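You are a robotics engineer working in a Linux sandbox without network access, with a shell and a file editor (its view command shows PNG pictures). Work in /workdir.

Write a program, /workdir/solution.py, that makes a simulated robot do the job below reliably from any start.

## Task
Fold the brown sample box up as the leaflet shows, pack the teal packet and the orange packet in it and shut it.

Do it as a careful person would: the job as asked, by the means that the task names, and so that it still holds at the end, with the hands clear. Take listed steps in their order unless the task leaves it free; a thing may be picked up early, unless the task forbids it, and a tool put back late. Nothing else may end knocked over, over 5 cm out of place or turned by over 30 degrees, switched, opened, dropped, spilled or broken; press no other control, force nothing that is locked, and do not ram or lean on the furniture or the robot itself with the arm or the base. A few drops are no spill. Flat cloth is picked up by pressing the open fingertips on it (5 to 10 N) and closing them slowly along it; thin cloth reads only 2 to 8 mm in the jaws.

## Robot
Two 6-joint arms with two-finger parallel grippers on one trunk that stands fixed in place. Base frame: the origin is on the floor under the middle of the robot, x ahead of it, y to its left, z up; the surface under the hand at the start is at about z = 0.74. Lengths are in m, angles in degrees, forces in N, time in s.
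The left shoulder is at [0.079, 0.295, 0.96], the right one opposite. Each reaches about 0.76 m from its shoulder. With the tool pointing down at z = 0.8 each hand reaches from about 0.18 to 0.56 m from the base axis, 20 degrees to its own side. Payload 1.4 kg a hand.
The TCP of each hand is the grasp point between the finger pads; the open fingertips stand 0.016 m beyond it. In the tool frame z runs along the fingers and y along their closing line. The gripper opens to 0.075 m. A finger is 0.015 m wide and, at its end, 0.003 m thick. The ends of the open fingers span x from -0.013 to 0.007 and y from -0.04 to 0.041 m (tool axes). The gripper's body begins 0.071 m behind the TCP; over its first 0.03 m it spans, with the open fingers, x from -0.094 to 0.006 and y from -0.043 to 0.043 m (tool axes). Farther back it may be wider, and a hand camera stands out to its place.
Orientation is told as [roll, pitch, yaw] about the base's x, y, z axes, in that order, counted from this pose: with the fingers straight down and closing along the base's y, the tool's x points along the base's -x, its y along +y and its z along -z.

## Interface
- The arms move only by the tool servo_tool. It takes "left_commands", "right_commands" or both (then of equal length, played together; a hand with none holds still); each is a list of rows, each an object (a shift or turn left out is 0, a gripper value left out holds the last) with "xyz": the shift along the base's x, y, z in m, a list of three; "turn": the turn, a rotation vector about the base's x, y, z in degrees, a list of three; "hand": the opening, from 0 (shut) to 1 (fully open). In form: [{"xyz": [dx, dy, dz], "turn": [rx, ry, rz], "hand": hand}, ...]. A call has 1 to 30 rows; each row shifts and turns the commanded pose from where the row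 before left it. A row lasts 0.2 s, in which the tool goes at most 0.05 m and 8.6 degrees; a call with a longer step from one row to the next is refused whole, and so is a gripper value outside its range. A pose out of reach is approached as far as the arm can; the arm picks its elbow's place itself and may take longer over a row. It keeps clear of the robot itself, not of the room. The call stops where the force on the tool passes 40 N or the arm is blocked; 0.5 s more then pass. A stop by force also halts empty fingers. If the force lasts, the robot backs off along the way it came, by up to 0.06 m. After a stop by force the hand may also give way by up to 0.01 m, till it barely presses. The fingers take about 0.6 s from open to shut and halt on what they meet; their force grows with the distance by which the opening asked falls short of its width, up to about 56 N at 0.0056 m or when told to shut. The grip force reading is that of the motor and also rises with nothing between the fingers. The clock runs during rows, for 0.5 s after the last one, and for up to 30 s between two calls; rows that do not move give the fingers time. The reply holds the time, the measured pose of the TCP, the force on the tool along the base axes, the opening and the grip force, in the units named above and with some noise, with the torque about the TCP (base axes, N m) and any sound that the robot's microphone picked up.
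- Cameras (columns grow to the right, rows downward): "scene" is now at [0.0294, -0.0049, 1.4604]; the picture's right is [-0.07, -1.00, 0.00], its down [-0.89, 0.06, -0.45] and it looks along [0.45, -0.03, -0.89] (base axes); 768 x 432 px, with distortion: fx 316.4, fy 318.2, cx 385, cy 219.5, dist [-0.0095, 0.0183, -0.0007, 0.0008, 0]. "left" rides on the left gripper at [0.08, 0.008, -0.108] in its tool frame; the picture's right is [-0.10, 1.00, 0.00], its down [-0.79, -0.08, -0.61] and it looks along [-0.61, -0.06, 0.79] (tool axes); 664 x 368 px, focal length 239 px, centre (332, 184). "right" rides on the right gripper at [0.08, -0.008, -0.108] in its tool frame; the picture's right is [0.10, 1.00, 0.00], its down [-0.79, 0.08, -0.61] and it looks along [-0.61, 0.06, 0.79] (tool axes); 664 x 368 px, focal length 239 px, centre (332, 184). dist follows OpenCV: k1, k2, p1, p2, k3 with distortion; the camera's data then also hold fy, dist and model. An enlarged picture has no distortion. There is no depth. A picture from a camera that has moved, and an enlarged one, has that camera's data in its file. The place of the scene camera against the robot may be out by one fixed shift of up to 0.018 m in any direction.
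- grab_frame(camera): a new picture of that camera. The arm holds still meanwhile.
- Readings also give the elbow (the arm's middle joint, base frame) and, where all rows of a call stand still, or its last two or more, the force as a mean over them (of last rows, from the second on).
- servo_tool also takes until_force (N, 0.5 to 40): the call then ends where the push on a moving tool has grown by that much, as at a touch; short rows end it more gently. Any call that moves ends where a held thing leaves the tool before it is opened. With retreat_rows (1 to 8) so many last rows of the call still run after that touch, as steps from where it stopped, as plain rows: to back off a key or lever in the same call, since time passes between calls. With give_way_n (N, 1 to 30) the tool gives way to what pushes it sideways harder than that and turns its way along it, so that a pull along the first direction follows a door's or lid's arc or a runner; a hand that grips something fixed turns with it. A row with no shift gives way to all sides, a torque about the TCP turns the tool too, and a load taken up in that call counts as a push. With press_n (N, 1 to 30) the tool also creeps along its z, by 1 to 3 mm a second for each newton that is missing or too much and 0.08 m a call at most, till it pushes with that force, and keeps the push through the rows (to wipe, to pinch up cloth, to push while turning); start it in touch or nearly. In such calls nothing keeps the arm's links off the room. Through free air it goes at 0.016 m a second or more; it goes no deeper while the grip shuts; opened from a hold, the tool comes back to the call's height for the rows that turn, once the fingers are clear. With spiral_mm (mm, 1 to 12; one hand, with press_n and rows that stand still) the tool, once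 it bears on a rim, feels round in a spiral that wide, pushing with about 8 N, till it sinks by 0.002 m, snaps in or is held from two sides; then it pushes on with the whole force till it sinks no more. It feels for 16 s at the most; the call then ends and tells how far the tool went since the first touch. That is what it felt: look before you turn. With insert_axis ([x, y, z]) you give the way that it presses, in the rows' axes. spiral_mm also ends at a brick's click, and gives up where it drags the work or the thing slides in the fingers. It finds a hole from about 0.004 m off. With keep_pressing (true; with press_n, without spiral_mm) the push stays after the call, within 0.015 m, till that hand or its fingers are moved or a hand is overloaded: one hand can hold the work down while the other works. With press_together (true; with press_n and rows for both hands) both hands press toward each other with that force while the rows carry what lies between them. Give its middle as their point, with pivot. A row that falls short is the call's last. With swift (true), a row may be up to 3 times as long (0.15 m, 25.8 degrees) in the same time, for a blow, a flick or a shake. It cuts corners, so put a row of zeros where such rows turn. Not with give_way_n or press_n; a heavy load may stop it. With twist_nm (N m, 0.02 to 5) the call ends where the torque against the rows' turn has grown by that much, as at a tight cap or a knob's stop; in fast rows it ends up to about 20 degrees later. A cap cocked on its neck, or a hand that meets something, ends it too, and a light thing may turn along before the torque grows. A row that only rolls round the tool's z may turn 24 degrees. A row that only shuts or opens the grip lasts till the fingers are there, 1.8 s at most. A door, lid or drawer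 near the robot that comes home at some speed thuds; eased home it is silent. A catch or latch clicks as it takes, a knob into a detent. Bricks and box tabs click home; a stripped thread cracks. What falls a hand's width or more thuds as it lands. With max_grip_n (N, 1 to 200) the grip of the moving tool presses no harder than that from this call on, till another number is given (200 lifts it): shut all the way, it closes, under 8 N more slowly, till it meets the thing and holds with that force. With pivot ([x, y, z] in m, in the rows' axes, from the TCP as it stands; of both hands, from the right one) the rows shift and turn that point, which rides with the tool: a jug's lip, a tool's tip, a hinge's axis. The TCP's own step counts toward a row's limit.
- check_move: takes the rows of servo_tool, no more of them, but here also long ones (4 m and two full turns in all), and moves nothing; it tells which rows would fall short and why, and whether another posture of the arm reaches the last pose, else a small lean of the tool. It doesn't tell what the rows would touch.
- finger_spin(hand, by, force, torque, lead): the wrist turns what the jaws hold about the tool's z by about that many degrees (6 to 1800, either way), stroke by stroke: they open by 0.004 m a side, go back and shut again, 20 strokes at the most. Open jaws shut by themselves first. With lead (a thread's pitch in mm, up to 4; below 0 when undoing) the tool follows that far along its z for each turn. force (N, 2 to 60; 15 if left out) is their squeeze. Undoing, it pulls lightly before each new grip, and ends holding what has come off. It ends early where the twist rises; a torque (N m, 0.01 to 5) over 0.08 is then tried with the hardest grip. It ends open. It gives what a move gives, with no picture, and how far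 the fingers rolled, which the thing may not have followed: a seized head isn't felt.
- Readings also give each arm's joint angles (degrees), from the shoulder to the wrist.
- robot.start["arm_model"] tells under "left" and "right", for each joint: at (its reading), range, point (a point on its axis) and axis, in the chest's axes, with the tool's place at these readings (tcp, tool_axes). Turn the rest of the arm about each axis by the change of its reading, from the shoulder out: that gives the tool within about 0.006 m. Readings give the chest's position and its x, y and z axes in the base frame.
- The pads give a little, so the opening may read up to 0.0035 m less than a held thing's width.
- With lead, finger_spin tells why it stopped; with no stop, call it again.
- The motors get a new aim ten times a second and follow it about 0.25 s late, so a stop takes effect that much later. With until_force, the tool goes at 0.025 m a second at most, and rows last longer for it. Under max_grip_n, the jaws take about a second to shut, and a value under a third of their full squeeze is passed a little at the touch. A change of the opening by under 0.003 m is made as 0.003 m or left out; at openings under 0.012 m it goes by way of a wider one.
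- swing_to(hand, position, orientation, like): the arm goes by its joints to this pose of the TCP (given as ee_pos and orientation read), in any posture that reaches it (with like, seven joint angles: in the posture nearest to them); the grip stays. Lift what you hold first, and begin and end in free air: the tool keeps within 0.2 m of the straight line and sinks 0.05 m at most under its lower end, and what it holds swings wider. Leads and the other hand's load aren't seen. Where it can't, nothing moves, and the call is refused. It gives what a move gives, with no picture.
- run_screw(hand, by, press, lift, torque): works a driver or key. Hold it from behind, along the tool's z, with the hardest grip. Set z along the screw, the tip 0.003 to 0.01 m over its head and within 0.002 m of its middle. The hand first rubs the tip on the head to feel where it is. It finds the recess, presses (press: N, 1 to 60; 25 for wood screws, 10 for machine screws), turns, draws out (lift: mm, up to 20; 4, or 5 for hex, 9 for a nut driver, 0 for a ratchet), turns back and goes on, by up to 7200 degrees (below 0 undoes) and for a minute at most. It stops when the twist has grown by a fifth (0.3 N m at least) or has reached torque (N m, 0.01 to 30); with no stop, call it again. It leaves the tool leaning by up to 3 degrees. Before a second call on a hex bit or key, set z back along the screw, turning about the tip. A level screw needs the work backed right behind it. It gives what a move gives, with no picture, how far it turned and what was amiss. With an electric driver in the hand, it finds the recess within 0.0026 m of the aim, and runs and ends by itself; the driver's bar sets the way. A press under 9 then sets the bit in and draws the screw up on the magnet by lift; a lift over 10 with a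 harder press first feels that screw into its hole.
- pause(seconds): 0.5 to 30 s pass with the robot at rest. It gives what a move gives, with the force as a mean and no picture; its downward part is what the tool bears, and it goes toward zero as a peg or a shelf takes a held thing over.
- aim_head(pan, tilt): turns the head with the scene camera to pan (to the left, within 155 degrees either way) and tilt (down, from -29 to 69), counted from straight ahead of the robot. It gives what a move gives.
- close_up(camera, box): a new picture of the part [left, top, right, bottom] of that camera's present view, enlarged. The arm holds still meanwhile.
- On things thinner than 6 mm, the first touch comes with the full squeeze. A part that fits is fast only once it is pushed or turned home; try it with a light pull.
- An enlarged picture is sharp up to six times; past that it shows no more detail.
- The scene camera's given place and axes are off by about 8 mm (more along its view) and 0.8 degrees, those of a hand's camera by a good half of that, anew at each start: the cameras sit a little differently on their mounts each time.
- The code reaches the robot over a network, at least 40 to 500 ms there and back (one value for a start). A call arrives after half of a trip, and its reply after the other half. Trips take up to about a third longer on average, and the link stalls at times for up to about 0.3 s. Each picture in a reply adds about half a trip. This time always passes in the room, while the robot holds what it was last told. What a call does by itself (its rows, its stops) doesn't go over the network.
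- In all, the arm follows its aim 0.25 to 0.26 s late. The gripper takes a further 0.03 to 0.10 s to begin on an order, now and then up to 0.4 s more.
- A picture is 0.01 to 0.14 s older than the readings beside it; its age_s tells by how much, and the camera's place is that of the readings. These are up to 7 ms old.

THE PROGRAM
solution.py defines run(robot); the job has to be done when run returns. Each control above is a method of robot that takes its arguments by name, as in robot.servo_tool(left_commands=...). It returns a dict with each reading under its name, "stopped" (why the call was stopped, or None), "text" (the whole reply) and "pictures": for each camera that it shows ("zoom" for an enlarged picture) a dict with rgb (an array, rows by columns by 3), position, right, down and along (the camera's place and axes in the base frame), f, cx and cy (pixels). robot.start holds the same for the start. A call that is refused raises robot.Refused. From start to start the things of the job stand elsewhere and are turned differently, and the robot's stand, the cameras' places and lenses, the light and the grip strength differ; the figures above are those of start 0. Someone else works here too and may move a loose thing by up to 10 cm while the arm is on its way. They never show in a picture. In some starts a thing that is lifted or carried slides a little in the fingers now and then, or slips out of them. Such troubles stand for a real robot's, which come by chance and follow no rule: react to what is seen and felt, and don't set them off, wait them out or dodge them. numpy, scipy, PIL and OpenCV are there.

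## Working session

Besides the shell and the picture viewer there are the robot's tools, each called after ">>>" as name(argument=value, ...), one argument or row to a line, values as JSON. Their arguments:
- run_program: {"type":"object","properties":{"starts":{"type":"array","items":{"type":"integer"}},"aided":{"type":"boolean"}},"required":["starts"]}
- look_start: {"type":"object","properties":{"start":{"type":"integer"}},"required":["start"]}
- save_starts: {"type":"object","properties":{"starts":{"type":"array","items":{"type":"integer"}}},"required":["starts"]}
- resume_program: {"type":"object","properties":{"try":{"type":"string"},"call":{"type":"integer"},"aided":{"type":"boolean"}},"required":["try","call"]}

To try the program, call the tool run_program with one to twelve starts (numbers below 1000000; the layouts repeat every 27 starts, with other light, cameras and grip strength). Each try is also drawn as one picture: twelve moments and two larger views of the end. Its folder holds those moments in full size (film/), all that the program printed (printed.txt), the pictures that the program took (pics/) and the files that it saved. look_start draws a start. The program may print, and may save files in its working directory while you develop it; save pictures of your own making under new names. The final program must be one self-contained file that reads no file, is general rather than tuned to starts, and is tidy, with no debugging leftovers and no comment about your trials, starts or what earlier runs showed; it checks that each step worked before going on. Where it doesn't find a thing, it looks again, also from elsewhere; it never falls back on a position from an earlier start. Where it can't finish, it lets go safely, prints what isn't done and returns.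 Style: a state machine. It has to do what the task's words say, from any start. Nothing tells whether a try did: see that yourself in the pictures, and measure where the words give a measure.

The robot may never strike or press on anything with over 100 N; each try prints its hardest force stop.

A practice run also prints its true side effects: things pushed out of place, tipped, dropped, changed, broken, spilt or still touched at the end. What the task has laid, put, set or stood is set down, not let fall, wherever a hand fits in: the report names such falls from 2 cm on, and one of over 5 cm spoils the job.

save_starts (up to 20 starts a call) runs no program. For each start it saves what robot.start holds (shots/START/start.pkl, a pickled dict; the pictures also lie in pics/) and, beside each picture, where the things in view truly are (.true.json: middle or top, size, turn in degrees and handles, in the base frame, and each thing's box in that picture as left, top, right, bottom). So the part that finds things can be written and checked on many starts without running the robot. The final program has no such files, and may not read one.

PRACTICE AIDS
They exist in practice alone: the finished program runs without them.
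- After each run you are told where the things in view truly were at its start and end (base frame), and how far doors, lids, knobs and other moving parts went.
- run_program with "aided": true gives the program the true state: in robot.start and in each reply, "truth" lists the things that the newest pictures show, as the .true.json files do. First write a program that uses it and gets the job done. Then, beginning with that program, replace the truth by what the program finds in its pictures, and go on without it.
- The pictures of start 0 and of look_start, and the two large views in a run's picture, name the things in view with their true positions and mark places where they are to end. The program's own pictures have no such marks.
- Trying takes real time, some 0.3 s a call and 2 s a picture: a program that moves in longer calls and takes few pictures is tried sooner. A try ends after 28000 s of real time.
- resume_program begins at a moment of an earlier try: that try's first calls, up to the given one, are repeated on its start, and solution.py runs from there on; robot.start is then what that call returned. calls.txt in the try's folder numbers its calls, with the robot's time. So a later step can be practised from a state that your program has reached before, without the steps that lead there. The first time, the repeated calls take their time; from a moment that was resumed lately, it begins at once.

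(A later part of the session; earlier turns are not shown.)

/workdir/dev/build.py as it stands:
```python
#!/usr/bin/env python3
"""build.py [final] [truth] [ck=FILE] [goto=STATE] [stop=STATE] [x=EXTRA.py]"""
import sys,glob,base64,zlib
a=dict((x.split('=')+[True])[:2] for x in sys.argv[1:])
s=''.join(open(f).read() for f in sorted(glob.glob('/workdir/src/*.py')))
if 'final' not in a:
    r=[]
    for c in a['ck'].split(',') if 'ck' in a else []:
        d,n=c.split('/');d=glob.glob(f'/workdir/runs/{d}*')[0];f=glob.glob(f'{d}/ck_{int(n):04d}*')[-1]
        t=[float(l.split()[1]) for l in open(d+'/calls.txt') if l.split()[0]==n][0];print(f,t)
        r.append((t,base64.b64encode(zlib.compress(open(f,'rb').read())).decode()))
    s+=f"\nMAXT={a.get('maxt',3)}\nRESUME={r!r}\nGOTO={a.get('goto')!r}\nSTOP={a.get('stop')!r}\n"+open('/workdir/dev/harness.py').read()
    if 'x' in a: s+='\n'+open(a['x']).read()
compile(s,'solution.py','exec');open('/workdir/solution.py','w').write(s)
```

```bash
cd /workdir && cat src/i_job.py | sed -n 420,790p
```

```text
        self.look(lid=10)
        return self.decide

    def locate(self, colour):
        """Find a packet anew, in the box or on the table."""
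        for view in self.search(self.packets.get(colour, self.carton.pose).p):
            boxed, lying = boxed_at(view, colour, self.carton), find_packet(view, colour)
            if boxed is not None:
                self.packets.pop(colour, None)
                self.packed[colour] = boxed
                return
            if lying:
                self.packets[colour] = lying
                return
        raise Trouble(f"the {colour} packet is not to be seen")

    def way_onto(self, colour, packet, arm, R, carton):
        """The way down onto a packet with the tool's axes at R to it, the easier of its two frames and the rating."""
        stroke = Stroke(arm, [(0, 0, 60, 0, 70), (0, 0, 9 - GRIP_DEPTH, 0, 70)], R)
        frames = [packet @ Pose(R=turn(UP, half)) for half in (0, 180)]
        around = self.surroundings(but=colour).plus(carton.dots())
        return stroke, *easiest(frames, lambda frame, floor: stroke.rate(frame, around, floor))

    def grips_on(self, colour, packet):
        """Each arm and tool axes by which the packet can be taken across its width."""
        return [(arm, R) for R in PACKET_GRIPS for arm in self.rig.arms
                if self.way_onto(colour, packet, arm, R, self.carton)[2] > 0.4]

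    def way_in(self, carton, options, also=lambda stroke: 2.0):
        """The easiest of these strokes into the box, which may brush its side walls, and its rating."""
        walls = Obstacles(self.corner, self.things).plus(carton.dots(set(HINGES) - set(SIDES)))

        def rate(stroke, floor):
            score = stroke.rate(carton.pose, walls, floor)
            return min(score, also(stroke)) if score > floor else score

        return easiest(options, rate, 0.9)

    def draw_near(self):
        """Slide a packet that is hard to take toward the nearest place where it is easy, or make room for that."""
        colour = min(self.packets, key=self.order.index)
        packet, around = self.packets[colour], self.surroundings(but=colour).plus(self.carton.dots())
        rest = cKDTree(around.points)

        def rate(shift, _):
            swept = np.vstack([packet(PACKET_CORNERS) + part * shift for part in (0.25, 0.5, 0.75, 1)])
            free = min(rest.query(swept)[0].min(), (swept[:, :2] - self.corner).min()) > 0.012
            return len(self.grips_on(colour, packet + 0.75 * shift)) if free else -1

        shift, count = easiest([far * toward(way) for far in steps(0.04, 0.24, 0.041) for way in range(0, 360, 20)], rate, 3)
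        if count < 1:
            self.order.reverse()
            self.arrange(lambda carton: cdist(carton.corners(), [packet.p - 0.1 * ACROSS]).min() / 0.1 - 0.8)
        else:
            self.slide(self.rig.arms, packet, [(0, 0, 9)], capped(shift, 0.1), around, press=LEAN_ON)
        return self.decide

    def pack(self):
        """Take the next packet to a free half of the box, which is first put where that is easy."""
        for colour in [colour for colour in COLOURS if colour not in self.packed]:
            self.locate(colour)
        if not self.packets or set(self.packed) - self.laid:
            return self.decide
        colour, *later = sorted(self.packets, key=self.order.index)
        grips = {colour: self.grips_on(colour, packet) for colour, packet in self.packets.items()}
        if not grips[colour]:
            return self.draw_near
        half = self.free_half(colour)

        def best(carton, colour, half):
            return self.way_in(carton, [setting_down(half, *grip) for grip in grips[colour]],
                               lambda put: self.way_onto(colour, self.packets[colour], put.arm, put.R, carton)[2])

        def rate(carton):
            score = best(carton, colour, half)[1]
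            for other in later:
                score = min(score, max(0.5, best(carton, other, -half)[1])) if score > 0.5 and grips[other] else score
            return min(score, max(0.5, self.closing_team(carton)[1])) if score > 0.5 else score

        if not self.arrange(rate, yaws=range(-210, 31, 15)):
            return self.draw_near
        put = best(self.carton, colour, half)[0]
        self.pick_up(colour, *self.way_onto(colour, self.packets[colour], put.arm, put.R, self.carton)[:2])
        self.make_way(put.arm, put.sweep(self.carton.pose))
        self.bring(put.arm, put.on(self.carton.pose)[0][0])
        self.confirm()
        self.set_down(colour, put)
        return self.decide

    def free_half(self, colour):
        """The half of the box (1 or -1 along its x) that the other packet leaves to this one."""
        taken = [place[0] for other, place in self.packed.items() if other != colour]
        return -1 if sum(taken) > 0 else 1

    def pick_up(self, colour, stroke, frame):
        """Centre the hand over a packet on the table by its own camera, and lift it."""
        arm = stroke.arm
        self.begin(stroke, frame)
        for tolerance in (25 * MM, 6 * MM):
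            seen = find_packet(self.rig.view(arm.name), colour)
            if not seen or np.linalg.norm(seen.p - frame.p) > tolerance:
                raise Trouble(f"the {colour} packet is not where it was")
            frame = min((seen @ Pose(R=turn(UP, half)) for half in (0, 180)), key=lambda pose: pose.apart(frame)[1])
            self.rig.follow(arm, [stroke.on(frame)[0][0]])
            self.rig.settle(arm)
        self.lift(colour, arm, stroke.on(frame)[1][0])

    def lift(self, colour, arm, grip):
        """Go down round a packet till the fingertips touch what it lies on, rise a little, take it and raise it."""
        self.rig.follow(arm, [grip + -13 * MM * UP], 0.2)
        self.rig.follow(arm, [grip + (arm.pose.p[2] - grip.p[2] + 5 * MM) * UP], 0.2)
        self.rig.settle(arm, 2 * MM)
        self.held[arm] = True
        if not self.rig.hold(arm, PACKET_GRIP, PACKET[0], 5 * MM):
            raise Trouble(f"the fingers did not close on the {colour} packet")
        del self.held[arm]
        self.packets.pop(colour, None)
        self.packed.pop(colour, None)
        self.laid.discard(colour)
        self.load = arm, arm.pose
        self.withdraw(arm, 0.055 * UP)

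    def bring(self, arm, pose):
        """Travel with a packet in the fingers."""
        obstacles = self.obstacles(arm)
        self.travel(arm, pose, None, obstacles.plus(*(obstacles.points + 0.025 * toward(way) for way in range(0, 360, 90))))
        if abs(arm.width - PACKET[0]) > 5 * MM:
            raise Trouble("the packet has left the fingers")

    def set_down(self, colour, put):
        """Lower a packet onto the base of the box, let go and see where it lies."""
        arm, (above, inside, beside, down) = put.arm, (pose for pose, _ in put.on(self.carton.pose))
        for pose in (above, inside):
            self.rig.follow(arm, [pose], 0.3)
            self.rig.settle(arm, 1.5 * MM)
        self.rig.follow(arm, [beside, down + -4 * MM * UP], GENTLY)
        if arm.pose.p[2] - down.p[2] > PACKET[2] or abs(arm.width - PACKET[0]) > 5 * MM:
            raise Trouble(f"the {colour} packet was not brought down to the base")
        self.rig.grip(arm, arm.width + 7 * MM)
        self.load = None
        self.laid.add(colour)
        self.rig.follow(arm, [beside, inside, above], 0.3)
        self.look()
        self.locate(colour)

    def reseat(self):
        """Take up a packet that has dropped into the box, if the fingers fit round it, and set it down properly."""
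        colour = min(set(self.packed) - self.laid)
        self.laid.add(colour)
        x, y, _ = self.packed[colour] / MM
        keys = [(np.clip(x, -25, 25), np.clip(y, 3, 12), z, 0, 60) for z in (80, 19.5 - GRIP_DEPTH)]
        take, score = self.way_in(self.carton, [Stroke(arm, keys, R) for R in PACKET_GRIPS for arm in self.rig.arms])
        if abs(x) < 32 and score > FEASIBLE:
            self.begin(take, self.carton.pose)
            self.confirm()
            (above, _), (grip, _) = take.on(self.carton.pose)
            self.rig.follow(take.arm, [above])
            self.rig.settle(take.arm)
            half = self.free_half(colour) if len(self.packed) > 1 else math.copysign(1, x)
            self.lift(colour, take.arm, grip)
            self.set_down(colour, setting_down(half, take.arm, take.R))
        return self.decide

    def closing_keys(self, carton):
        """The keys of the hand that cups the lid and back wall, and of the one that stops the box and tucks the flap.

        The second hand's inner finger guides the flap like a shoehorn while its outer finger stops the front wall.
        """
        now = Carton(Pose(), carton.angles)
        back, lid, flap = (carton.angles[name] for name in ("back", "lid", "flap"))

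        def cup(back, lid, out, tilt, off=(0, 0)):
            y, z = now.bent({"back": back, "lid": lid}).on("lid", 0, 109.6 + out, -3)[1:] / MM + off + 35 * toward(tilt)[:2]
            return 0, y, z, tilt, 70

        def horn(y, z, tilt):
            return 0, *([y, z] - 9.5 * toward(tilt)[:2]), tilt, 19

        def paddle(angle, off, tilt):
            return horn(*now.bent({"back": 87, "lid": 65, "flap": angle}).on("flap", 0, 262.3, -2)[1:] / MM + off, tilt)

        stop, hold = (0, -67, 36, 48, 0), cup(89, 63, 58, -34)
        return [(cup(back, lid, 42, -55, (40, 20)), (0, -90, 46, 48, 0)),
                (cup(back, lid, 42, -55, (12, 0)), stop),
                (cup(52, lid + 7, 40, -52), stop),
                (cup(70, lid + 16, 40, -48), stop),
                (cup(90, 56, 42, -45), stop),
                (hold, stop),
                (hold, (0, -100, 46, 48, 0)),
                (hold, paddle(flap, (-22, -6), 0)),
                (hold, paddle(flap, (-8, -9), 0)),
                (hold, paddle(70, (-3, -8), 5)),
                (hold, paddle(90, (-3, -5), 15)),
                (hold, horn(-44, 60, 24)),
                (cup(89, 68, 62, -30), horn(-46, 57, 32)),
                (cup(89, 79, 62, -26), horn(-48, 56, 42)),
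                (cup(89, 82, 62, -25), horn(-70, 79, 42)),
                (cup(89, 91, 62, -22), horn(-90, 80, 42)),
                (cup(89, 86, 60, -22, (15, 45)), horn(-95, 85, 42))]

    def closing_team(self, carton):
        cups, tucks = (strokes(self.rig.arms, keys) for keys in zip(*self.closing_keys(carton)))
        return best_team(cups, tucks, carton.pose, self.surroundings())

    def shut(self):
        """Bring the lid down with its wings inside, then tuck the flap in behind the front wall."""
        cup, tuck = team = self.team_up(self.closing_team, yaws=range(-210, 31, 15))

        def go(stage, movers=team):
            self.rig.together({stroke.arm: stroke.on(self.carton.pose)[stage] for stroke in movers})
            self.rig.settle(movers[0].arm, 3 * MM)

        for stroke in team:
            self.begin(stroke, self.carton.pose)
        self.confirm()
        go(0)
        self.rig.settle(tuck.arm)
        self.unsure = LID_ASTRAY
        for stage in range(1, 6):
            go(stage)
        self.rig.wait(60)
        go(6, [tuck])
        self.carton = self.carton.bent({"back": 88, "lid": 60})
        for _ in range(2):
            go(7, [tuck])
            self.watch_lid()
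        if self.carton.gape > 42:
            raise Trouble("the lid has not come down far enough")
        self.tuck_in(cup, tuck)
        go(16)
        self.held.clear()
        self.pressed = False
        self.carton = self.carton.bent(SHUT)
        self.look(back=3, lid=10)
        if self.carton.gape > 16:
            self.unsure = LID_ASTRAY
            raise Trouble("the lid has sprung open")
        return self.decide

    def watch_lid(self, **doubt):
        self.look(back=5, lid=10, **doubt)
        self.unsure = {**LID_ASTRAY, **dict.fromkeys(WINGS, 8)}

    def tuck_in(self, cup, tuck):
        """Push the flap over the front wall and slide it down the finger, which leaves once the flap is seen inside."""
        def key(stroke, stage):
            return stroke.on(self.carton.pose)[stage][0]

        def check(lid, flap):
            self.carton = self.carton.bent({"lid": lid, "flap": flap})
            self.watch_lid(flap=20)
            if self.carton.angles["flap"] - self.carton.gape < 30:
                raise Trouble("the flap does not hang down")

        inward = [self.carton.pose.R @ turn(ACROSS, 24) @ ALONG]
        self.rig.follow(tuck.arm, [key(tuck, stage) for stage in (8, 9, 10)], 0.25)
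        push, press = self.rig.insist(tuck.arm, [key(tuck, 11)], inward), np.zeros(3)
        check(self.carton.angles["lid"], 90)
        for stage, lid in ((12, 66), (13, 76), (13, 78), (13, 78)):
            press = self.rig.insist(cup.arm, [key(cup, stage)], [UP], 0.045, lead=press)
            push = self.rig.insist(tuck.arm, [key(tuck, stage)], inward, lead=push)
            check(lid, 105)
            if self.carton.gape < 16:
                break
        if self.carton.gape > 19:
            raise Trouble("the flap does not slide in")
        self.rig.drive({cup.arm: cup.arm.path_through([key(cup, 14) + press / 2], 0.04),
                        tuck.arm: tuck.arm.path_through([key(tuck, 14), key(tuck, 15)], 0.04)}, 0.25)
        self.rig.insist(cup.arm, [key(cup, 15)], [UP], 0.045, 1.5 * MM, press / 2)

    def press_home(self):
        """Press on the seam between lid and front wall, which stops the fingertips where the lid is flush."""
        keys = [(0, -51, 85, 0, 40), (0, -51, 62, 0, 40)]
        ways = [Stroke(arm, keys, turn(ACROSS, lean) @ axes(-UP, toward(spin)))
                for lean in (0, 10, -10) for arm in self.rig.arms for spin in (22, -22, 158, 202)]
        stroke = feasible(best_stroke(ways, self.carton.pose, self.surroundings()), "press the lid home")
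        self.begin(stroke, self.carton.pose)
        self.confirm()
        self.rig.follow(stroke.arm, [stroke.on(self.carton.pose)[0][0]])
        self.rig.settle(stroke.arm)
        self.rig.follow(stroke.arm, [stroke.arm.goal + -(36 * MM + LEAN_ON) * UP], GENTLY)
        self.let_go(stroke.arm)
        self.pressed = True
        self.carton = self.carton.bent({"lid": 180 - self.carton.angles["back"]})
        self.look(lid=5)
        return self.decide

    def finish(self):
        """With the hands clear, see that the box stays shut."""
        for arm in self.rig.arms:
            self.stand_by(arm)
        self.rig.wait(3)
        self.look(back=3, lid=6)
        for arm in self.rig.arms:
            self.park(arm)
        return self.decide if self.lacking() else None

    def free_hands(self):
        """Set down what is held, let go and take the hands away."""
        if self.load and abs(self.load[0].width - PACKET[0]) < 5 * MM:
            arm, place = self.load
            self.withdraw(arm, max(0.0, place.p[2] + 0.07 - arm.pose.p[2]) * UP)
            with suppress(Trouble):
                self.bring(arm, place + 0.04 * UP)
            self.withdraw(arm, (place.p[2] - 3 * MM - arm.pose.p[2]) * UP)
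            self.held[arm] = True
        self.load = None
        for arm, pinch in self.held.items():
            if isinstance(pinch, Pinch) and arm.width > MM and self.carton.tilt > 2:
                with suppress(Trouble):
                    self.lead(arm, self.carton.resting(False), press=0)
        for arm in sorted(self.held, key=lambda arm: bool(self.held[arm])):
            self.let_go(arm, opening=WIDE if arm.width > 6 * MM else AJAR)
            self.withdraw(arm, 0.05 * UP)
        for arm in sorted(self.rig.arms, key=lambda arm: -arm.pose.p[2]):
            self.park(arm)

    def recover(self):
        """After trouble: free the hands and see afresh how the carton lies."""
        if not self.calibrated:
            return self.survey
        self.free_hands()
        doubt = {**{name: 2 for name in (LID_PARTS if self.locked else HINGES) if self.carton.angles[name] > 20}, **self.unsure}
        self.overview = self.rig.view("scene")
        self.carton = max((self.spot(guess, doubt) for guess in self.postures()), key=lambda fit: fit.evidence).carton
        for arm in self.rig.arms:
            self.stand_by(arm)
        self.look(**doubt)
        if self.locked or self.carton.angles["front"] > 75:
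            self.carton = self.carton.bent(FOLDED_FRONT)
        return self.decide

    def give_up(self):
        with suppress(Trouble):
            self.free_hands()
        undone = [state.__name__.replace("_", " ") for state in self.lacking()] if self.calibrated else ["anything"]
        print("Not done:", ", ".join(undone or ["the last check"]))

    def step(self, state):
        """Run one state, unless it has been tried too often, and return the next."""
        name = state.__name__
        self.tries[name] += 1
        if self.tries[name] > MOST_TRIES.get(name, 12):
            return self.give_up()
        try:
            following = state()
        except (Trouble, ValueError) as trouble:
            print(f"{name}: {trouble}")
            for arm in self.rig.arms:
                arm.mishaps.append(arm.joints)
            return self.recover
        if name not in MOST_TRIES:
            for arm in self.rig.arms:
                arm.mishaps.clear()
        return following


def run(robot):
    job = Job(robot)
    state = job.survey
    while state:
        state = job.step(state)
```

```bash
cd /workdir && cat dev/harness.py; echo ------; cat dev/x.py; cp -r src src_v5; python3 dev/build.py final; nproc
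```

```text
# ======================= dev harness
import pickle, sys, types, base64, zlib, traceback, io, time
Arm.drift=np.zeros(6);Arm.mishaps=[]
_print=print;LOGF=[None]
def print(*a,loud=False,**k):
    if LOGF[0]: _print(*a,file=LOGF[0],flush=True)
    if loud or not LOGF[0]: _print(*a,**k)
np.set_printoptions(precision=3, suppress=True, linewidth=220)
TN={'side+':'right side','side-':'left side','front ear+':'right front ear','front ear-':'left front ear','back ear+':'right back ear','back ear-':'left back ear','front':'front wall','top':'wall top','inner':'inner wall','back':'back wall','lid':'lid','flap':'lid flap','wing+':'right lid wing','wing-':'left lid wing'}
SHORT={n:''.join(w[0] for w in n.rstrip('+-').split())+(n[-1] if n[-1] in '+-' else '') for n in HINGES};SHORT['flap']='fl'
_m=types.ModuleType('sol');sys.modules['sol']=_m
for _k,_v in list(globals().items()):
    if isinstance(_v,type) and _v.__module__==Pose.__module__ and _k!='Pose': _v.__module__='sol';setattr(_m,_k,_v)
Pose.__module__='sol';_m.Pose=Pose
def _getstate(v): return {k:x for k,x in v.__dict__.items() if k not in('tint','card','layers')}
def _setstate(v,d):
    v.__dict__.update(d)
    pic={'rgb':v.rgb,'right':v.R[:,0],'down':v.R[:,1],'along':v.R[:,2],'position':v.position,'f':v.f[0],'fy':v.f[1],'cx':v.middle[0]+.5,'cy':v.middle[1]+.5}
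    w=View(pic,v.grey);v.tint,v.card,v.layers=w.tint,w.card,w.layers
View.__getstate__=_getstate;View.__setstate__=_setstate
class Spy:
    def __init__(s,robot,n=0,truth=None):
        s.robot,s.n,s.truth,s.start,s.Refused=robot,n,truth or {},robot.start,robot.Refused;s.fresh=set();s.last=robot.start;s.see(robot.start)
    def see(s,r):
        if 'truth' in r: s.fresh=set()
        for o in r.get('truth',[]): k=o['name'].replace('brown sample box ','');s.truth[k]=o;s.fresh.add(k)
    def __getattr__(s,name):
        def f(**a):
            r=getattr(s.robot,name)(**a);s.n+=1;s.see(r)
            if 'left_ee_pos' in r: s.last=r
            extra=[l for l in r['text'].split('\n') if any(w in l.lower() for w in('sound','click','thud','reach','short','stop','heard')) and 'stops so far' not in l]
            if r['stopped'] or extra: print('   !!',s.n,name,[e.replace('hand out of reach, approached as far as the arm can','OOR')[:150 if 'reach' in e else 70] for e in extra] or r['stopped'])
            return r
        return f
def true_carton(spy,guess):
    T=spy.truth
    if 'brown sample box' not in T: return guess
    ang={n:T[t]['now'] if t in T else guess.angles[n] for n,t in TN.items()}
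    b=T['brown sample box'];A=[np.zeros(3)];B=[np.array(b['centre'])];a=[];bb=[]
    for n in('side+','side-','front','back'):
        if TN[n] in spy.fresh:
            o=T[TN[n]];A.append(PANELS[n].pivot);B.append(np.array(o['pivot']));a.append(PANELS[n].axis*.08);bb.append(np.array(o['axis'])*.08)
    if len(A)<3: return Carton.lying(*b['centre'][:2],b['yaw'],ang)
    A,B=np.array(A),np.array(B)
    R=Rotation.align_vectors(np.vstack([B-B.mean(0),bb]),np.vstack([A-A.mean(0),a]))[0].as_matrix()
    p=B.mean(0)-R@A.mean(0)
    if b['tilt']<.7 and p[2]<.7425: return Carton.lying(*p[:2],heading(R[:,0]),ang)
    return Carton(Pose(p,R),ang)
def tell(c): return f"({c.pose.p[0]*1e3:.0f},{c.pose.p[1]*1e3:.0f}) yaw {c.yaw:.1f} "+(f'tilt {c.tilt:.0f} ' if c.tilt>.5 else '')+' '.join(f'{SHORT[n]}={a:.0f}' for n,a in c.angles.items() if abs(a)>1.5 and not(c.angles['inner']>93 and n[0] in 'sfti' and n!='flap' or c.angles['back']>25 and 'ear' in n))
JOB=[None]
def T(): return tell(true_carton(JOB[0].rig.robot,JOB[0].carton)) if JOB[0].rig.robot.truth and JOB[0].carton else ''
def say(*a): print(f' [{JOB[0].rig.robot.n}]',*a)
def after(cls,name,f):
    old=getattr(cls,name)
    def new(self,*a,**k):
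        r=old(self,*a,**k);f(self,r,*a,**k);return r
    new.__name__=name;setattr(cls,name,new)
_take=Bench.take
def take(s,r,*a,**k): say('pinch',r.arm.name,r.name,r.choice);return _take(s,r,*a,**k)
Bench.take=take
_carry=Bench.carry
def carry(s,goal,*a): say('carry to',goal.pose.p[:2],round(goal.yaw));_carry(s,goal,*a)
Bench.carry=carry
after(Rig,'wait',lambda s,r,t:t>1 and say('held',t,T()))
after(Rig,'squeeze',lambda s,r,arm,o,f:say('squeezed',o,arm.width,s.robot.last[arm.name+'_grip_force'],[round(true_carton(s.robot,JOB[0].carton).angles[n],1) for n in('front','top','inner')]))
after(Rig,'insist',lambda s,r,arm,p,*a,**k:say('insist',((arm.pose.p-p[-1].p)@JOB[0].carton.pose.R/MM).round(),'lead',round(np.linalg.norm(arm.goal.p-p[-1].p)/MM),T()))
def _cal_done(c):
    v=c.state*c.DOUBT
    print('  cal',len(c.sightings),'L',v[:6].round(1),(v[6:9]*1e3).round(1),'R',v[12:18].round(1),(v[18:21]*1e3).round(1),'head',(v[24:27]*1e3).round(1),'miss',np.linalg.norm(c.misfit(c.state)[33:].reshape(-1,6),axis=1).round(1))
CAL=[None]
after(Job,'calibrate',lambda s,r:(_cal_done(CAL[0]),say('blank',tell(s.carton),'| T',T()),pickle.dump((CAL[0].sightings,CAL[0].state,true_carton(s.rig.robot,s.carton)),open('cal.pkl','wb'))))
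def hands(job):
    for a in job.rig.arms:
        print('    ',a.name[0],'err',((a.pose.p-a.goal.p)*1e3).round(1),np.degrees(twist_of(a.pose.R@a.goal.R.T)).round(1),'w',a.width,'F',job.rig.robot.last[a.name+'_contact_force'])
def diff(c,t,names=()):
    d=(c.pose.p-t.pose.p)*1e3
    return f'{d[0]:.1f} {d[1]:.1f} {wrap(c.yaw-t.yaw):.1f}'+(f' TILT {c.tilt:.0f}/{t.tilt:.0f}' if abs(c.tilt-t.tilt)>2 else '')+''.join(f' {SHORT[n]}={c.angles[n]:.0f}/{t.angles[n]:.0f}' for n in HINGES if n in names or abs(c.angles[n]-t.angles[n])>3.5)
_measure=Job.measure
def measure(job,views,doubt):
    spy=job.rig.robot;t=true_carton(spy,job.carton);e=job.carton
    pickle.dump((views,e,(doubt,),{'locked':job.locked,'held':[bool(h) for h in job.held.values()]},t,set(spy.fresh)),open(f'obs_{spy.n:04d}.pkl','wb'))
    fit=_measure(job,views,doubt);d=fit.carton.pose.apart(e.pose)
    tips=' '.join(v.arm.name[0]+str(((v.arm.chain(v.joints+v.arm.errors+q)[3].p-v.arm.chain(v.joints+v.arm.errors)[3].p)*1e3).round().astype(int)).replace(' ',',') for v,q in zip(views[1:],fit.drifts[1:]) if np.abs(q).max()>.05)
    if spy.truth: print(f' [{spy.n}] look m={fit.match:.2f}/{fit.count:.0f} moved {d[0]*1e3:.0f},{d[1]:.0f} err',diff(fit.carton,t,[n for n in doubt if doubt[n]>3]),tips)
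    else: print(f' [{spy.n}] look m={fit.match:.2f}/{fit.count:.0f} moved {d[0]*1e3:.0f},{d[1]:.0f}',tell(fit.carton),tips)
    return fit
Job.measure=measure
_cal=Calibration.__init__
def cal_init(s,rig,carton):
    _cal(s,rig,carton);CAL[0]=s
Calibration.__init__=cal_init
TRUE0=[None]
def save(job,label):
    spy=job.rig.robot;job.rig.robot=None;ov=job.overview
    if ov is not None:
        job.overview=types.SimpleNamespace(**{k:getattr(ov,k) for k in('camera','position','R','f','middle','size')})
    pickle.dump((job,label,spy.n,spy.truth),open(f'ck_{spy.n:04d}_{label}.pkl','wb'));job.rig.robot=spy;job.overview=ov
    print(f"=== {spy.n} t={spy.last['time_s']:.0f} real={time.time()-T0:.0f} {label}",T())
def load(robot):
    job,label,n,truth=pickle.loads(zlib.decompress(base64.b64decode(min(RESUME,key=lambda r:abs(r[0]-robot.start['time_s']))[1])));job.rig.robot=Spy(robot,n,truth)
    ov=View.__new__(View);ov.__dict__.update(job.overview.__dict__);job.overview=ov
    fresh=Job(robot)
    if 'laid' not in job.__dict__: job.laid=set(job.packed)
    for a in job.rig.arms: a.mishaps=list(a.mishaps)
    for k,v in fresh.__dict__.items(): job.__dict__.setdefault(k,v)
    for k,v in fresh.rig.__dict__.items(): job.rig.__dict__.setdefault(k,v)
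    return job,label
T0=time.time()
def run(robot):
    LOGF[0]=open('log.txt','w')
    if RESUME and robot.start['time_s']>0: job,label=load(robot);state=getattr(job,GOTO or label)
    else: job=Job(Spy(robot));state=job.survey
    JOB[0]=job;trail=[];troubles=0
    try:
        while state:
            name=state.__name__
            def spied():
                try: return state()
                except (Trouble,ValueError) as e:
                    print(f'TROUBLE [{job.rig.robot.n}] {name}:',str(e)[:150],[f.name for f in traceback.extract_tb(sys.exc_info()[2])][2:],loud=True);hands(job);raise
            spied.__name__=name
            state=job.step(spied)
            if name!='decide': trail.append(name)
            if state!=job.decide: save(job,state.__name__ if state else 'end')
            troubles+=state==job.recover
            if state and state.__name__==STOP or troubles>MAXT: break
    except Exception:
        e=sys.exc_info();print('CRASH',repr(e[1])[:200],[f'{f.name}:{f.lineno}' for f in traceback.extract_tb(e[2])][1:],loud=True);hands(job)
    t=job.rig.robot.truth
    if t and job.carton and all(c+' packet' in t for c in COLOURS): print('TRUE',[t[TN[n]]['now'] for n in('front','top','inner','back','lid','flap')],[(job.carton.pose.inverse()(t[c+' packet']['centre'])/MM).round().tolist() for c in COLOURS],loud=True)
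    print('END',job.rig.robot.n,f'real={time.time()-T0:.0f}',' '.join(f'{k}x{n}' if n>1 else k for k,n in[(k,len(list(g))) for k,g in itertools.groupby(trail)]),'|',job.carton and (tell(job.carton),'gape',round(job.carton.gape,1)),loud=True)
_settle=Rig.settle
def settle(rig,arm,within=1.0*MM):
    HIST.clear();_settle(rig,arm,within);d,a=arm.pose.apart(arm.goal)
    if d>within+2.5*MM or len(HIST)>5:
        print(f'   ?? settle {arm.name} left {d*1e3:.1f}mm {a:.1f}deg',(arm.joints-arm.wanted).round(1),'elbow',arm.wanted[2].round())
        for h in HIST: print('      hist',*h)
HIST=[]
_ll=Arm.learn_lag
def learn_lag(arm):
    HIST.append((round(arm.pose.apart(arm.goal)[0]*1e3,1),'err',(arm.joints-arm.wanted).round(1)[1:4],'lag',(arm.solve(arm.aim,True)-arm.joints).round(1)[1:4],'way',arm.way.round(1)[1:4]));_ll(arm)
Arm.learn_lag=learn_lag
Rig.settle=settle

def local(job,c): 
    t=job.rig.robot.truth
    if not t: return ''
    o=t[c+' packet'];k=true_carton(job.rig.robot,job.carton)
    return f"{c} at {(k.pose.inverse()(o['centre'])/MM).round()} yaw {wrap(2*(o['yaw']-k.yaw))/2:.0f} tilt {o['tilt']}"
after(Job,'lift',lambda s,r,c,arm,g:say('lifted',arm.name,arm.width,s.rig.robot.last[arm.name+'_grip_force']))
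after(Job,'set_down',lambda s,r,c,put:say('set down',local(s,c),'seen',s.packed.get(c),'grip',[i for i,R in enumerate(PACKET_GRIPS) if R is put.R]))
------
F0=[None]
def tr(rig,r,*a,**k):
    job=JOB[0]
    if STATE[0]=='shut' and rig.robot.truth and len(job.held)==2:
        c=true_carton(rig.robot,job.carton)
        if F0[0] is None: F0[0]=c.pose
        f=lambda p:(job.carton.pose.inverse()(p([0,0,TIP]))/MM).round().astype(int)
        say('S',(F0[0].inverse()(c.pose.p)/MM).round().astype(int),round(wrap(c.yaw-heading(F0[0].R[:,0]))),'tilt',round(c.tilt),[round(c.angles[n]) for n in ('back','lid','flap','wing+','wing-')],*[f'{arm.name[0]}{f(arm.pose)}{f(arm.pose)-f(arm.goal)}' for arm in job.held])
    if STATE[0]=='lock_front' and rig.robot.truth and job.unsure.get('inner') and len(a)>1 and a[1]==0.3:
        arm=list(a[0])[0];c=true_carton(rig.robot,job.carton);f=lambda p:(job.carton.pose.inverse()(p([0,0,TIP]))/MM).round().astype(int)
        if F0[0] is None: F0[0]=c.pose
        say('L',(F0[0].inverse()(c.pose.p)/MM)[:2].round().astype(int),arm.name[0],f(arm.pose),f(arm.goal),[round(c.angles[n]) for n in ('side+','front ear+','front','top','inner')],np.round(np.array(rig.robot.last[arm.name+'_contact_force'])@c.pose.R).astype(int),round(c.tilt))
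after(Rig,'drive',tr)
STATE=[None]
_step=Job.step
def step_(s,state): STATE[0]=state.__name__;F0[0]=None;return _step(s,state)
Job.step=step_
after(Rig,'bear_down',lambda s,r,arm,f:say('bear',f,s.robot.last[arm.name+'_contact_force'],(JOB[0].carton.pose.inverse()(arm.pose([0,0,TIP]))/MM).round(),T()))
2
```

```bash
cd /workdir && python3 dev/build.py maxt=6 x=dev/x.py && wc -l solution.py
```

```text
2711 solution.py
```

>>> run_program(
  starts=[41,43,44,45,46,48,51,52,55,56,57,58],
  aided=true,
)

```text
start 41: the program ran to its end; ended at 1929 s after 1026 calls; force stops 0; side effects: none; picture: runs/089_start41/film.png
truly, at the start (base frame, m): brown sample box middle [0.502, -0.093, 0.741], turned -117.0 degrees; teal packet middle [0.331, 0.104, 0.749], turned -108.0 degrees; brown sample box inside top [0.503, -0.094, 0.743], turned -117.0 degrees; orange packet middle [0.585, 0.099, 0.749], turned 171.0 degrees; brown sample box right front ear middle [0.38, -0.138, 0.741], turned to -0.0 degrees (shut 90.0, open 0.0); brown sample box inner wall middle [0.378, -0.029, 0.741], turned to 0.0 degrees (shut 90.0, open 0.0); brown sample box wall top middle [0.402, -0.041, 0.741], turned to -0.0 degrees (shut 90.0, open 0.0); brown sample box front wall middle [0.426, -0.054, 0.741], turned to -0.0 degrees (shut 90.0, open 0.0); brown sample box right side middle [0.458, -0.178, 0.741], turned to -0.0 degrees (shut 90.0, open 0.0); brown sample box right back ear middle [0.534, -0.217, 0.741], turned to 0.0 degrees (shut 90.0, open 0.0); brown sample box left front ear middle [0.468, 0.032, 0.741], turned to -0.0 degrees (shut 90.0, open 0.0); spool of white cord middle [0.5, 0.21, 0.763], turned 180.0 degrees; brown sample box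 back wall middle [0.578, -0.133, 0.741], turned to -0.0 degrees (shut 90.0, open 0.0); brown sample box left side middle [0.546, -0.008, 0.741], turned to -0.0 degrees (shut 90.0, open 0.0); brown sample box right lid wing middle [0.613, -0.246, 0.741], turned to 0.0 degrees (shut 90.0, open 0.0); brown sample box left back ear middle [0.622, -0.048, 0.741], turned to 0.0 degrees (shut 90.0, open 0.0)
truly, at the end (base frame, m): brown sample box middle [0.388, -0.121, 0.741], turned -30.0 degrees; blue shorts middle [0.544, 0.48, 0.773], its own corners (two of the hem, then the upper outer ends) [[0.498, 0.491, 0.741], [0.507, 0.362, 0.741], [0.612, 0.362, 0.746], [0.637, 0.511, 0.742]], the middle of its top edge [0.564, 0.405, 0.741], 18% lying open; brown sample box wall top middle [0.359, -0.172, 0.79], turned to 79.9 degrees (shut 90.0, open 0.0); brown sample box front wall middle [0.357, -0.175, 0.766], turned to 89.5 degrees (shut 90.0, open 0.0); brown sample box inner wall middle [0.361, -0.169, 0.767], turned to 99.2 degrees (shut 90.0, open 0.0); brown sample box lid flap middle [0.363, -0.165, 0.77], turned to 87.3 degrees (shut 90.0, open 0.0); brown sample box left front ear middle [0.322, -0.151, 0.766], turned to 89.6 degrees (shut 90.0, open 0.0); spool of white cord middle [0.5, 0.21, 0.763], turned 180.0 degrees; brown sample box right side middle [0.45, -0.157, 0.766], turned to 90.5 degrees (shut 90.0, open 0.0); brown sample box right lid wing middle [0.445, -0.149, 0.773], turned to 102.5 degrees (shut 90.0, open 0.0); brown sample box lid middle [0.391, -0.115, 0.79], turned to 92.4 degrees (shut 90.0, open 0.0)
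truly, parts that move: brown sample box right front ear turns from 90 (shut) to 0 (open) degrees: -0 at the start, -13.1 to 149.9 on the way, 89.6 at the end; brown sample box inner wall turns from 90 (shut) to 0 (open) degrees: 0 at the start, 0 to 100.6 on the way, 99.2 at the end; brown sample box wall top turns from 90 (shut) to 0 (open) degrees: -0 at the start, -0 to 98.3 on the way, 79.9 at the end; brown sample box front wall turns from 90 (shut) to 0 (open) degrees: -0 at the start, -0 to 91 on the way, 89.5 at the end; brown sample box right side turns from 90 (shut) to 0 (open) degrees: -0 at the start, -0 to 142.7 on the way, 90.5 at the end; brown sample box right back ear turns from 90 (shut) to 0 (open) degrees: 0 at the start, -13.3 to 152.9 on the way, 89.4 at the end; brown sample box left front ear turns from 90 (shut) to 0 (open) degrees: -0 at the start, -14.1 to 155.3 on the way, 89.6 at the end; brown sample box back wall turns from 90 (shut) to 0 (open) degrees: -0 at the start, -0.8 to 90.5 on the way, 87.4 at the end
TRUE [89.5, 79.9, 99.2, 87.4, 92.4, 87.3] [[36.0, 7.0, 11.0], [-23.0, 8.0, 11.0]]
END 1026 real=2417 survey calibrate first_sidex3 second_side square_sidex2 turn_earx4 raise_front lock_front raise_back raise_wingx2 square_wing lay_flat bend_flap bend_lid packx2 draw_near pack shut press_home finish | ('(381,-121) yaw -30.2 b=89 l=91 fl=90 w+=103 w-=103', 'gape', np.float64(0.6))

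start 43: the program ran to its end; ended at 1929 s after 991 calls; force stops 0; side effects: none; picture: runs/089_start43/film.png
truly, at the start (base frame, m): brown sample box middle [0.403, -0.087, 0.741], turned -98.0 degrees; teal packet middle [0.388, 0.104, 0.749], turned 88.0 degrees; brown sample box inside top [0.405, -0.088, 0.743], turned -98.0 degrees; orange packet middle [0.506, 0.095, 0.749], turned -90.0 degrees; brown sample box right side middle [0.391, -0.182, 0.741], turned to -0.0 degrees (shut 90.0, open 0.0); brown sample box right front ear middle [0.304, -0.171, 0.741], turned to -0.0 degrees (shut 90.0, open 0.0); brown sample box front wall middle [0.318, -0.076, 0.741], turned to -0.0 degrees (shut 90.0, open 0.0); brown sample box wall top middle [0.291, -0.073, 0.741], turned to -0.0 degrees (shut 90.0, open 0.0); brown sample box right back ear middle [0.475, -0.193, 0.741], turned to 0.0 degrees (shut 90.0, open 0.0); brown sample box inner wall middle [0.264, -0.069, 0.741], turned to -0.0 degrees (shut 90.0, open 0.0); brown sample box back wall middle [0.488, -0.099, 0.741], turned to -0.0 degrees (shut 90.0, open 0.0); blue shorts middle [0.544, 0.48, 0.773], its own corners (two of the hem, then the upper outer ends) [[0.498, 0.491, 0.741], [0.507, 0.362, 0.741], [0.612, 0.362, 0.746], [0.637, 0.511, 0.742]], the middle of its top edge [0.564, 0.405, 0.741], 18% lying open; brown sample box left side middle [0.416, 0.007, 0.741], turned to -0.0 degrees (shut 90.0, open 0.0); brown sample box left front ear middle [0.329, 0.019, 0.741], turned to -0.0 degrees (shut 90.0, open 0.0); brown sample box right lid wing middle [0.56, -0.193, 0.741], turned to 0.0 degrees (shut 90.0, open 0.0); brown sample box lid middle [0.568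, -0.109, 0.741], turned to -0.0 degrees (shut 90.0, open 0.0)
truly, at the end (base frame, m): brown sample box middle [0.377, -0.046, 0.741], turned -151.0 degrees; blue shorts middle [0.544, 0.48, 0.773], its own corners (two of the hem, then the upper outer ends) [[0.498, 0.491, 0.741], [0.507, 0.362, 0.741], [0.612, 0.362, 0.746], [0.637, 0.511, 0.742]], the middle of its top edge [0.564, 0.405, 0.741], 18% lying open; spool of white cord middle [0.5, 0.21, 0.763], turned 180.0 degrees; brown sample box right back ear middle [0.366, -0.119, 0.765], turned to 89.4 degrees (shut 90.0, open 0.0)
truly, parts that move: brown sample box right side turns from 90 (shut) to 0 (open) degrees: -0 at the start, -0 to 142 on the way, 90.3 at the end; brown sample box right front ear turns from 90 (shut) to 0 (open) degrees: -0 at the start, -11.7 to 151.3 on the way, 89.6 at the end; brown sample box front wall turns from 90 (shut) to 0 (open) degrees: -0 at the start, -0 to 90.9 on the way, 89.5 at the end; brown sample box wall top turns from 90 (shut) to 0 (open) degrees: -0 at the start, -0 to 98.2 on the way, 80.9 at the end; brown sample box right back ear turns from 90 (shut) to 0 (open) degrees: 0 at the start, -12 to 152.4 on the way, 89.4 at the end; brown sample box inner wall turns from 90 (shut) to 0 (open) degrees: -0 at the start, -0 to 101.8 on the way, 98.2 at the end; brown sample box back wall turns from 90 (shut) to 0 (open) degrees: -0 at the start, -1.1 to 90.5 on the way, 87.4 at the end; brown sample box left side turns from 90 (shut) to 0 (open) degrees: -0 at the start, -0 to 144 on the way, 89.6 at the end
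TRUE [89.5, 80.9, 98.2, 87.4, 93.0, 86.6] [[37.0, 7.0, 10.0], [-24.0, 6.0, 10.0]]
END 991 real=2538 survey calibrate first_sidex3 second_side square_sidex2 turn_earx4 raise_front lock_front raise_back raise_wingx2 square_wing lay_flat bend_flap bend_lid pack draw_near packx2 shut press_home finish | ('(383,-44) yaw -150.8 b=90 l=90 fl=90 w+=104 w-=104', 'gape', np.float64(-0.1))

start 44: the program ran to its end; ended at 2207 s after 974 calls; force stops 0; side effects: none; picture: runs/089_start44/film.png
truly, at the start (base frame, m): brown sample box middle [0.465, -0.056, 0.741], turned -117.0 degrees; teal packet middle [0.336, 0.148, 0.749], turned -23.0 degrees; brown sample box inside top [0.466, -0.056, 0.743], turned -117.0 degrees; orange packet middle [0.534, 0.141, 0.749], turned 103.0 degrees; spool of white cord middle [0.45, 0.21, 0.763], turned 180.0 degrees; brown sample box inner wall middle [0.339, 0.007, 0.741], turned to 0.0 degrees (shut 90.0, open 0.0); brown sample box left front ear middle [0.429, 0.069, 0.741], turned to -0.0 degrees (shut 90.0, open 0.0); brown sample box wall top middle [0.364, -0.005, 0.741], turned to -0.0 degrees (shut 90.0, open 0.0); brown sample box front wall middle [0.388, -0.017, 0.741], turned to -0.0 degrees (shut 90.0, open 0.0); brown sample box left side middle [0.508, 0.03, 0.741], turned to -0.0 degrees (shut 90.0, open 0.0); brown sample box right front ear middle [0.344, -0.102, 0.741], turned to -0.0 degrees (shut 90.0, open 0.0); brown sample box right side middle [0.422, -0.141, 0.741], turned to -0.0 degrees (shut 90.0, open 0.0); brown sample box right back ear middle [0.498, -0.179, 0.741], turned to 0.0 degrees (shut 90.0, open 0.0); brown sample box left back ear middle [0.584, -0.008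, 0.741], turned to 0.0 degrees (shut 90.0, open 0.0); blue shorts middle [0.494, 0.48, 0.773], its own corners (two of the hem, then the upper outer ends) [[0.448, 0.491, 0.741], [0.457, 0.362, 0.741], [0.562, 0.362, 0.746], [0.587, 0.511, 0.742]], the middle of its top edge [0.514, 0.405, 0.741], 18% lying open; brown sample box back wall middle [0.541, -0.094, 0.741], turned to -0.0 degrees (shut 90.0, open 0.0)
truly, at the end (base frame, m): brown sample box middle [0.421, -0.077, 0.741], turned -163.0 degrees; blue shorts middle [0.494, 0.48, 0.773], its own corners (two of the hem, then the upper outer ends) [[0.448, 0.491, 0.741], [0.457, 0.362, 0.741], [0.562, 0.362, 0.746], [0.587, 0.511, 0.742]], the middle of its top edge [0.514, 0.405, 0.741], 18% lying open; spool of white cord middle [0.45, 0.21, 0.763], turned 180.0 degrees; brown sample box right back ear middle [0.396, -0.146, 0.766], turned to 89.4 degrees (shut 90.0, open 0.0)
truly, parts that move: brown sample box inner wall turns from 90 (shut) to 0 (open) degrees: 0 at the start, 0 to 110.3 on the way, 97.8 at the end; brown sample box left front ear turns from 90 (shut) to 0 (open) degrees: -0 at the start, -13 to 156.4 on the way, 89.6 at the end; brown sample box wall top turns from 90 (shut) to 0 (open) degrees: -0 at the start, -0 to 96.2 on the way, 81.2 at the end; brown sample box front wall turns from 90 (shut) to 0 (open) degrees: -0 at the start, -0 to 91.5 on the way, 89.5 at the end; brown sample box left side turns from 90 (shut) to 0 (open) degrees: -0 at the start, -0 to 142.7 on the way, 89.1 at the end; brown sample box right front ear turns from 90 (shut) to 0 (open) degrees: -0 at the start, -11 to 150.7 on the way, 89.6 at the end; brown sample box right side turns from 90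 (shut) to 0 (open) degrees: -0 at the start, -0 to 141.7 on the way, 89.1 at the end; brown sample box right back ear turns from 90 (shut) to 0 (open) degrees: 0 at the start, -11.3 to 154.3 on the way, 89.4 at the end
TRUE [89.5, 81.2, 97.8, 87.4, 92.2, 87.4] [[41.0, 13.0, 11.0], [-19.0, 6.0, 11.0]]
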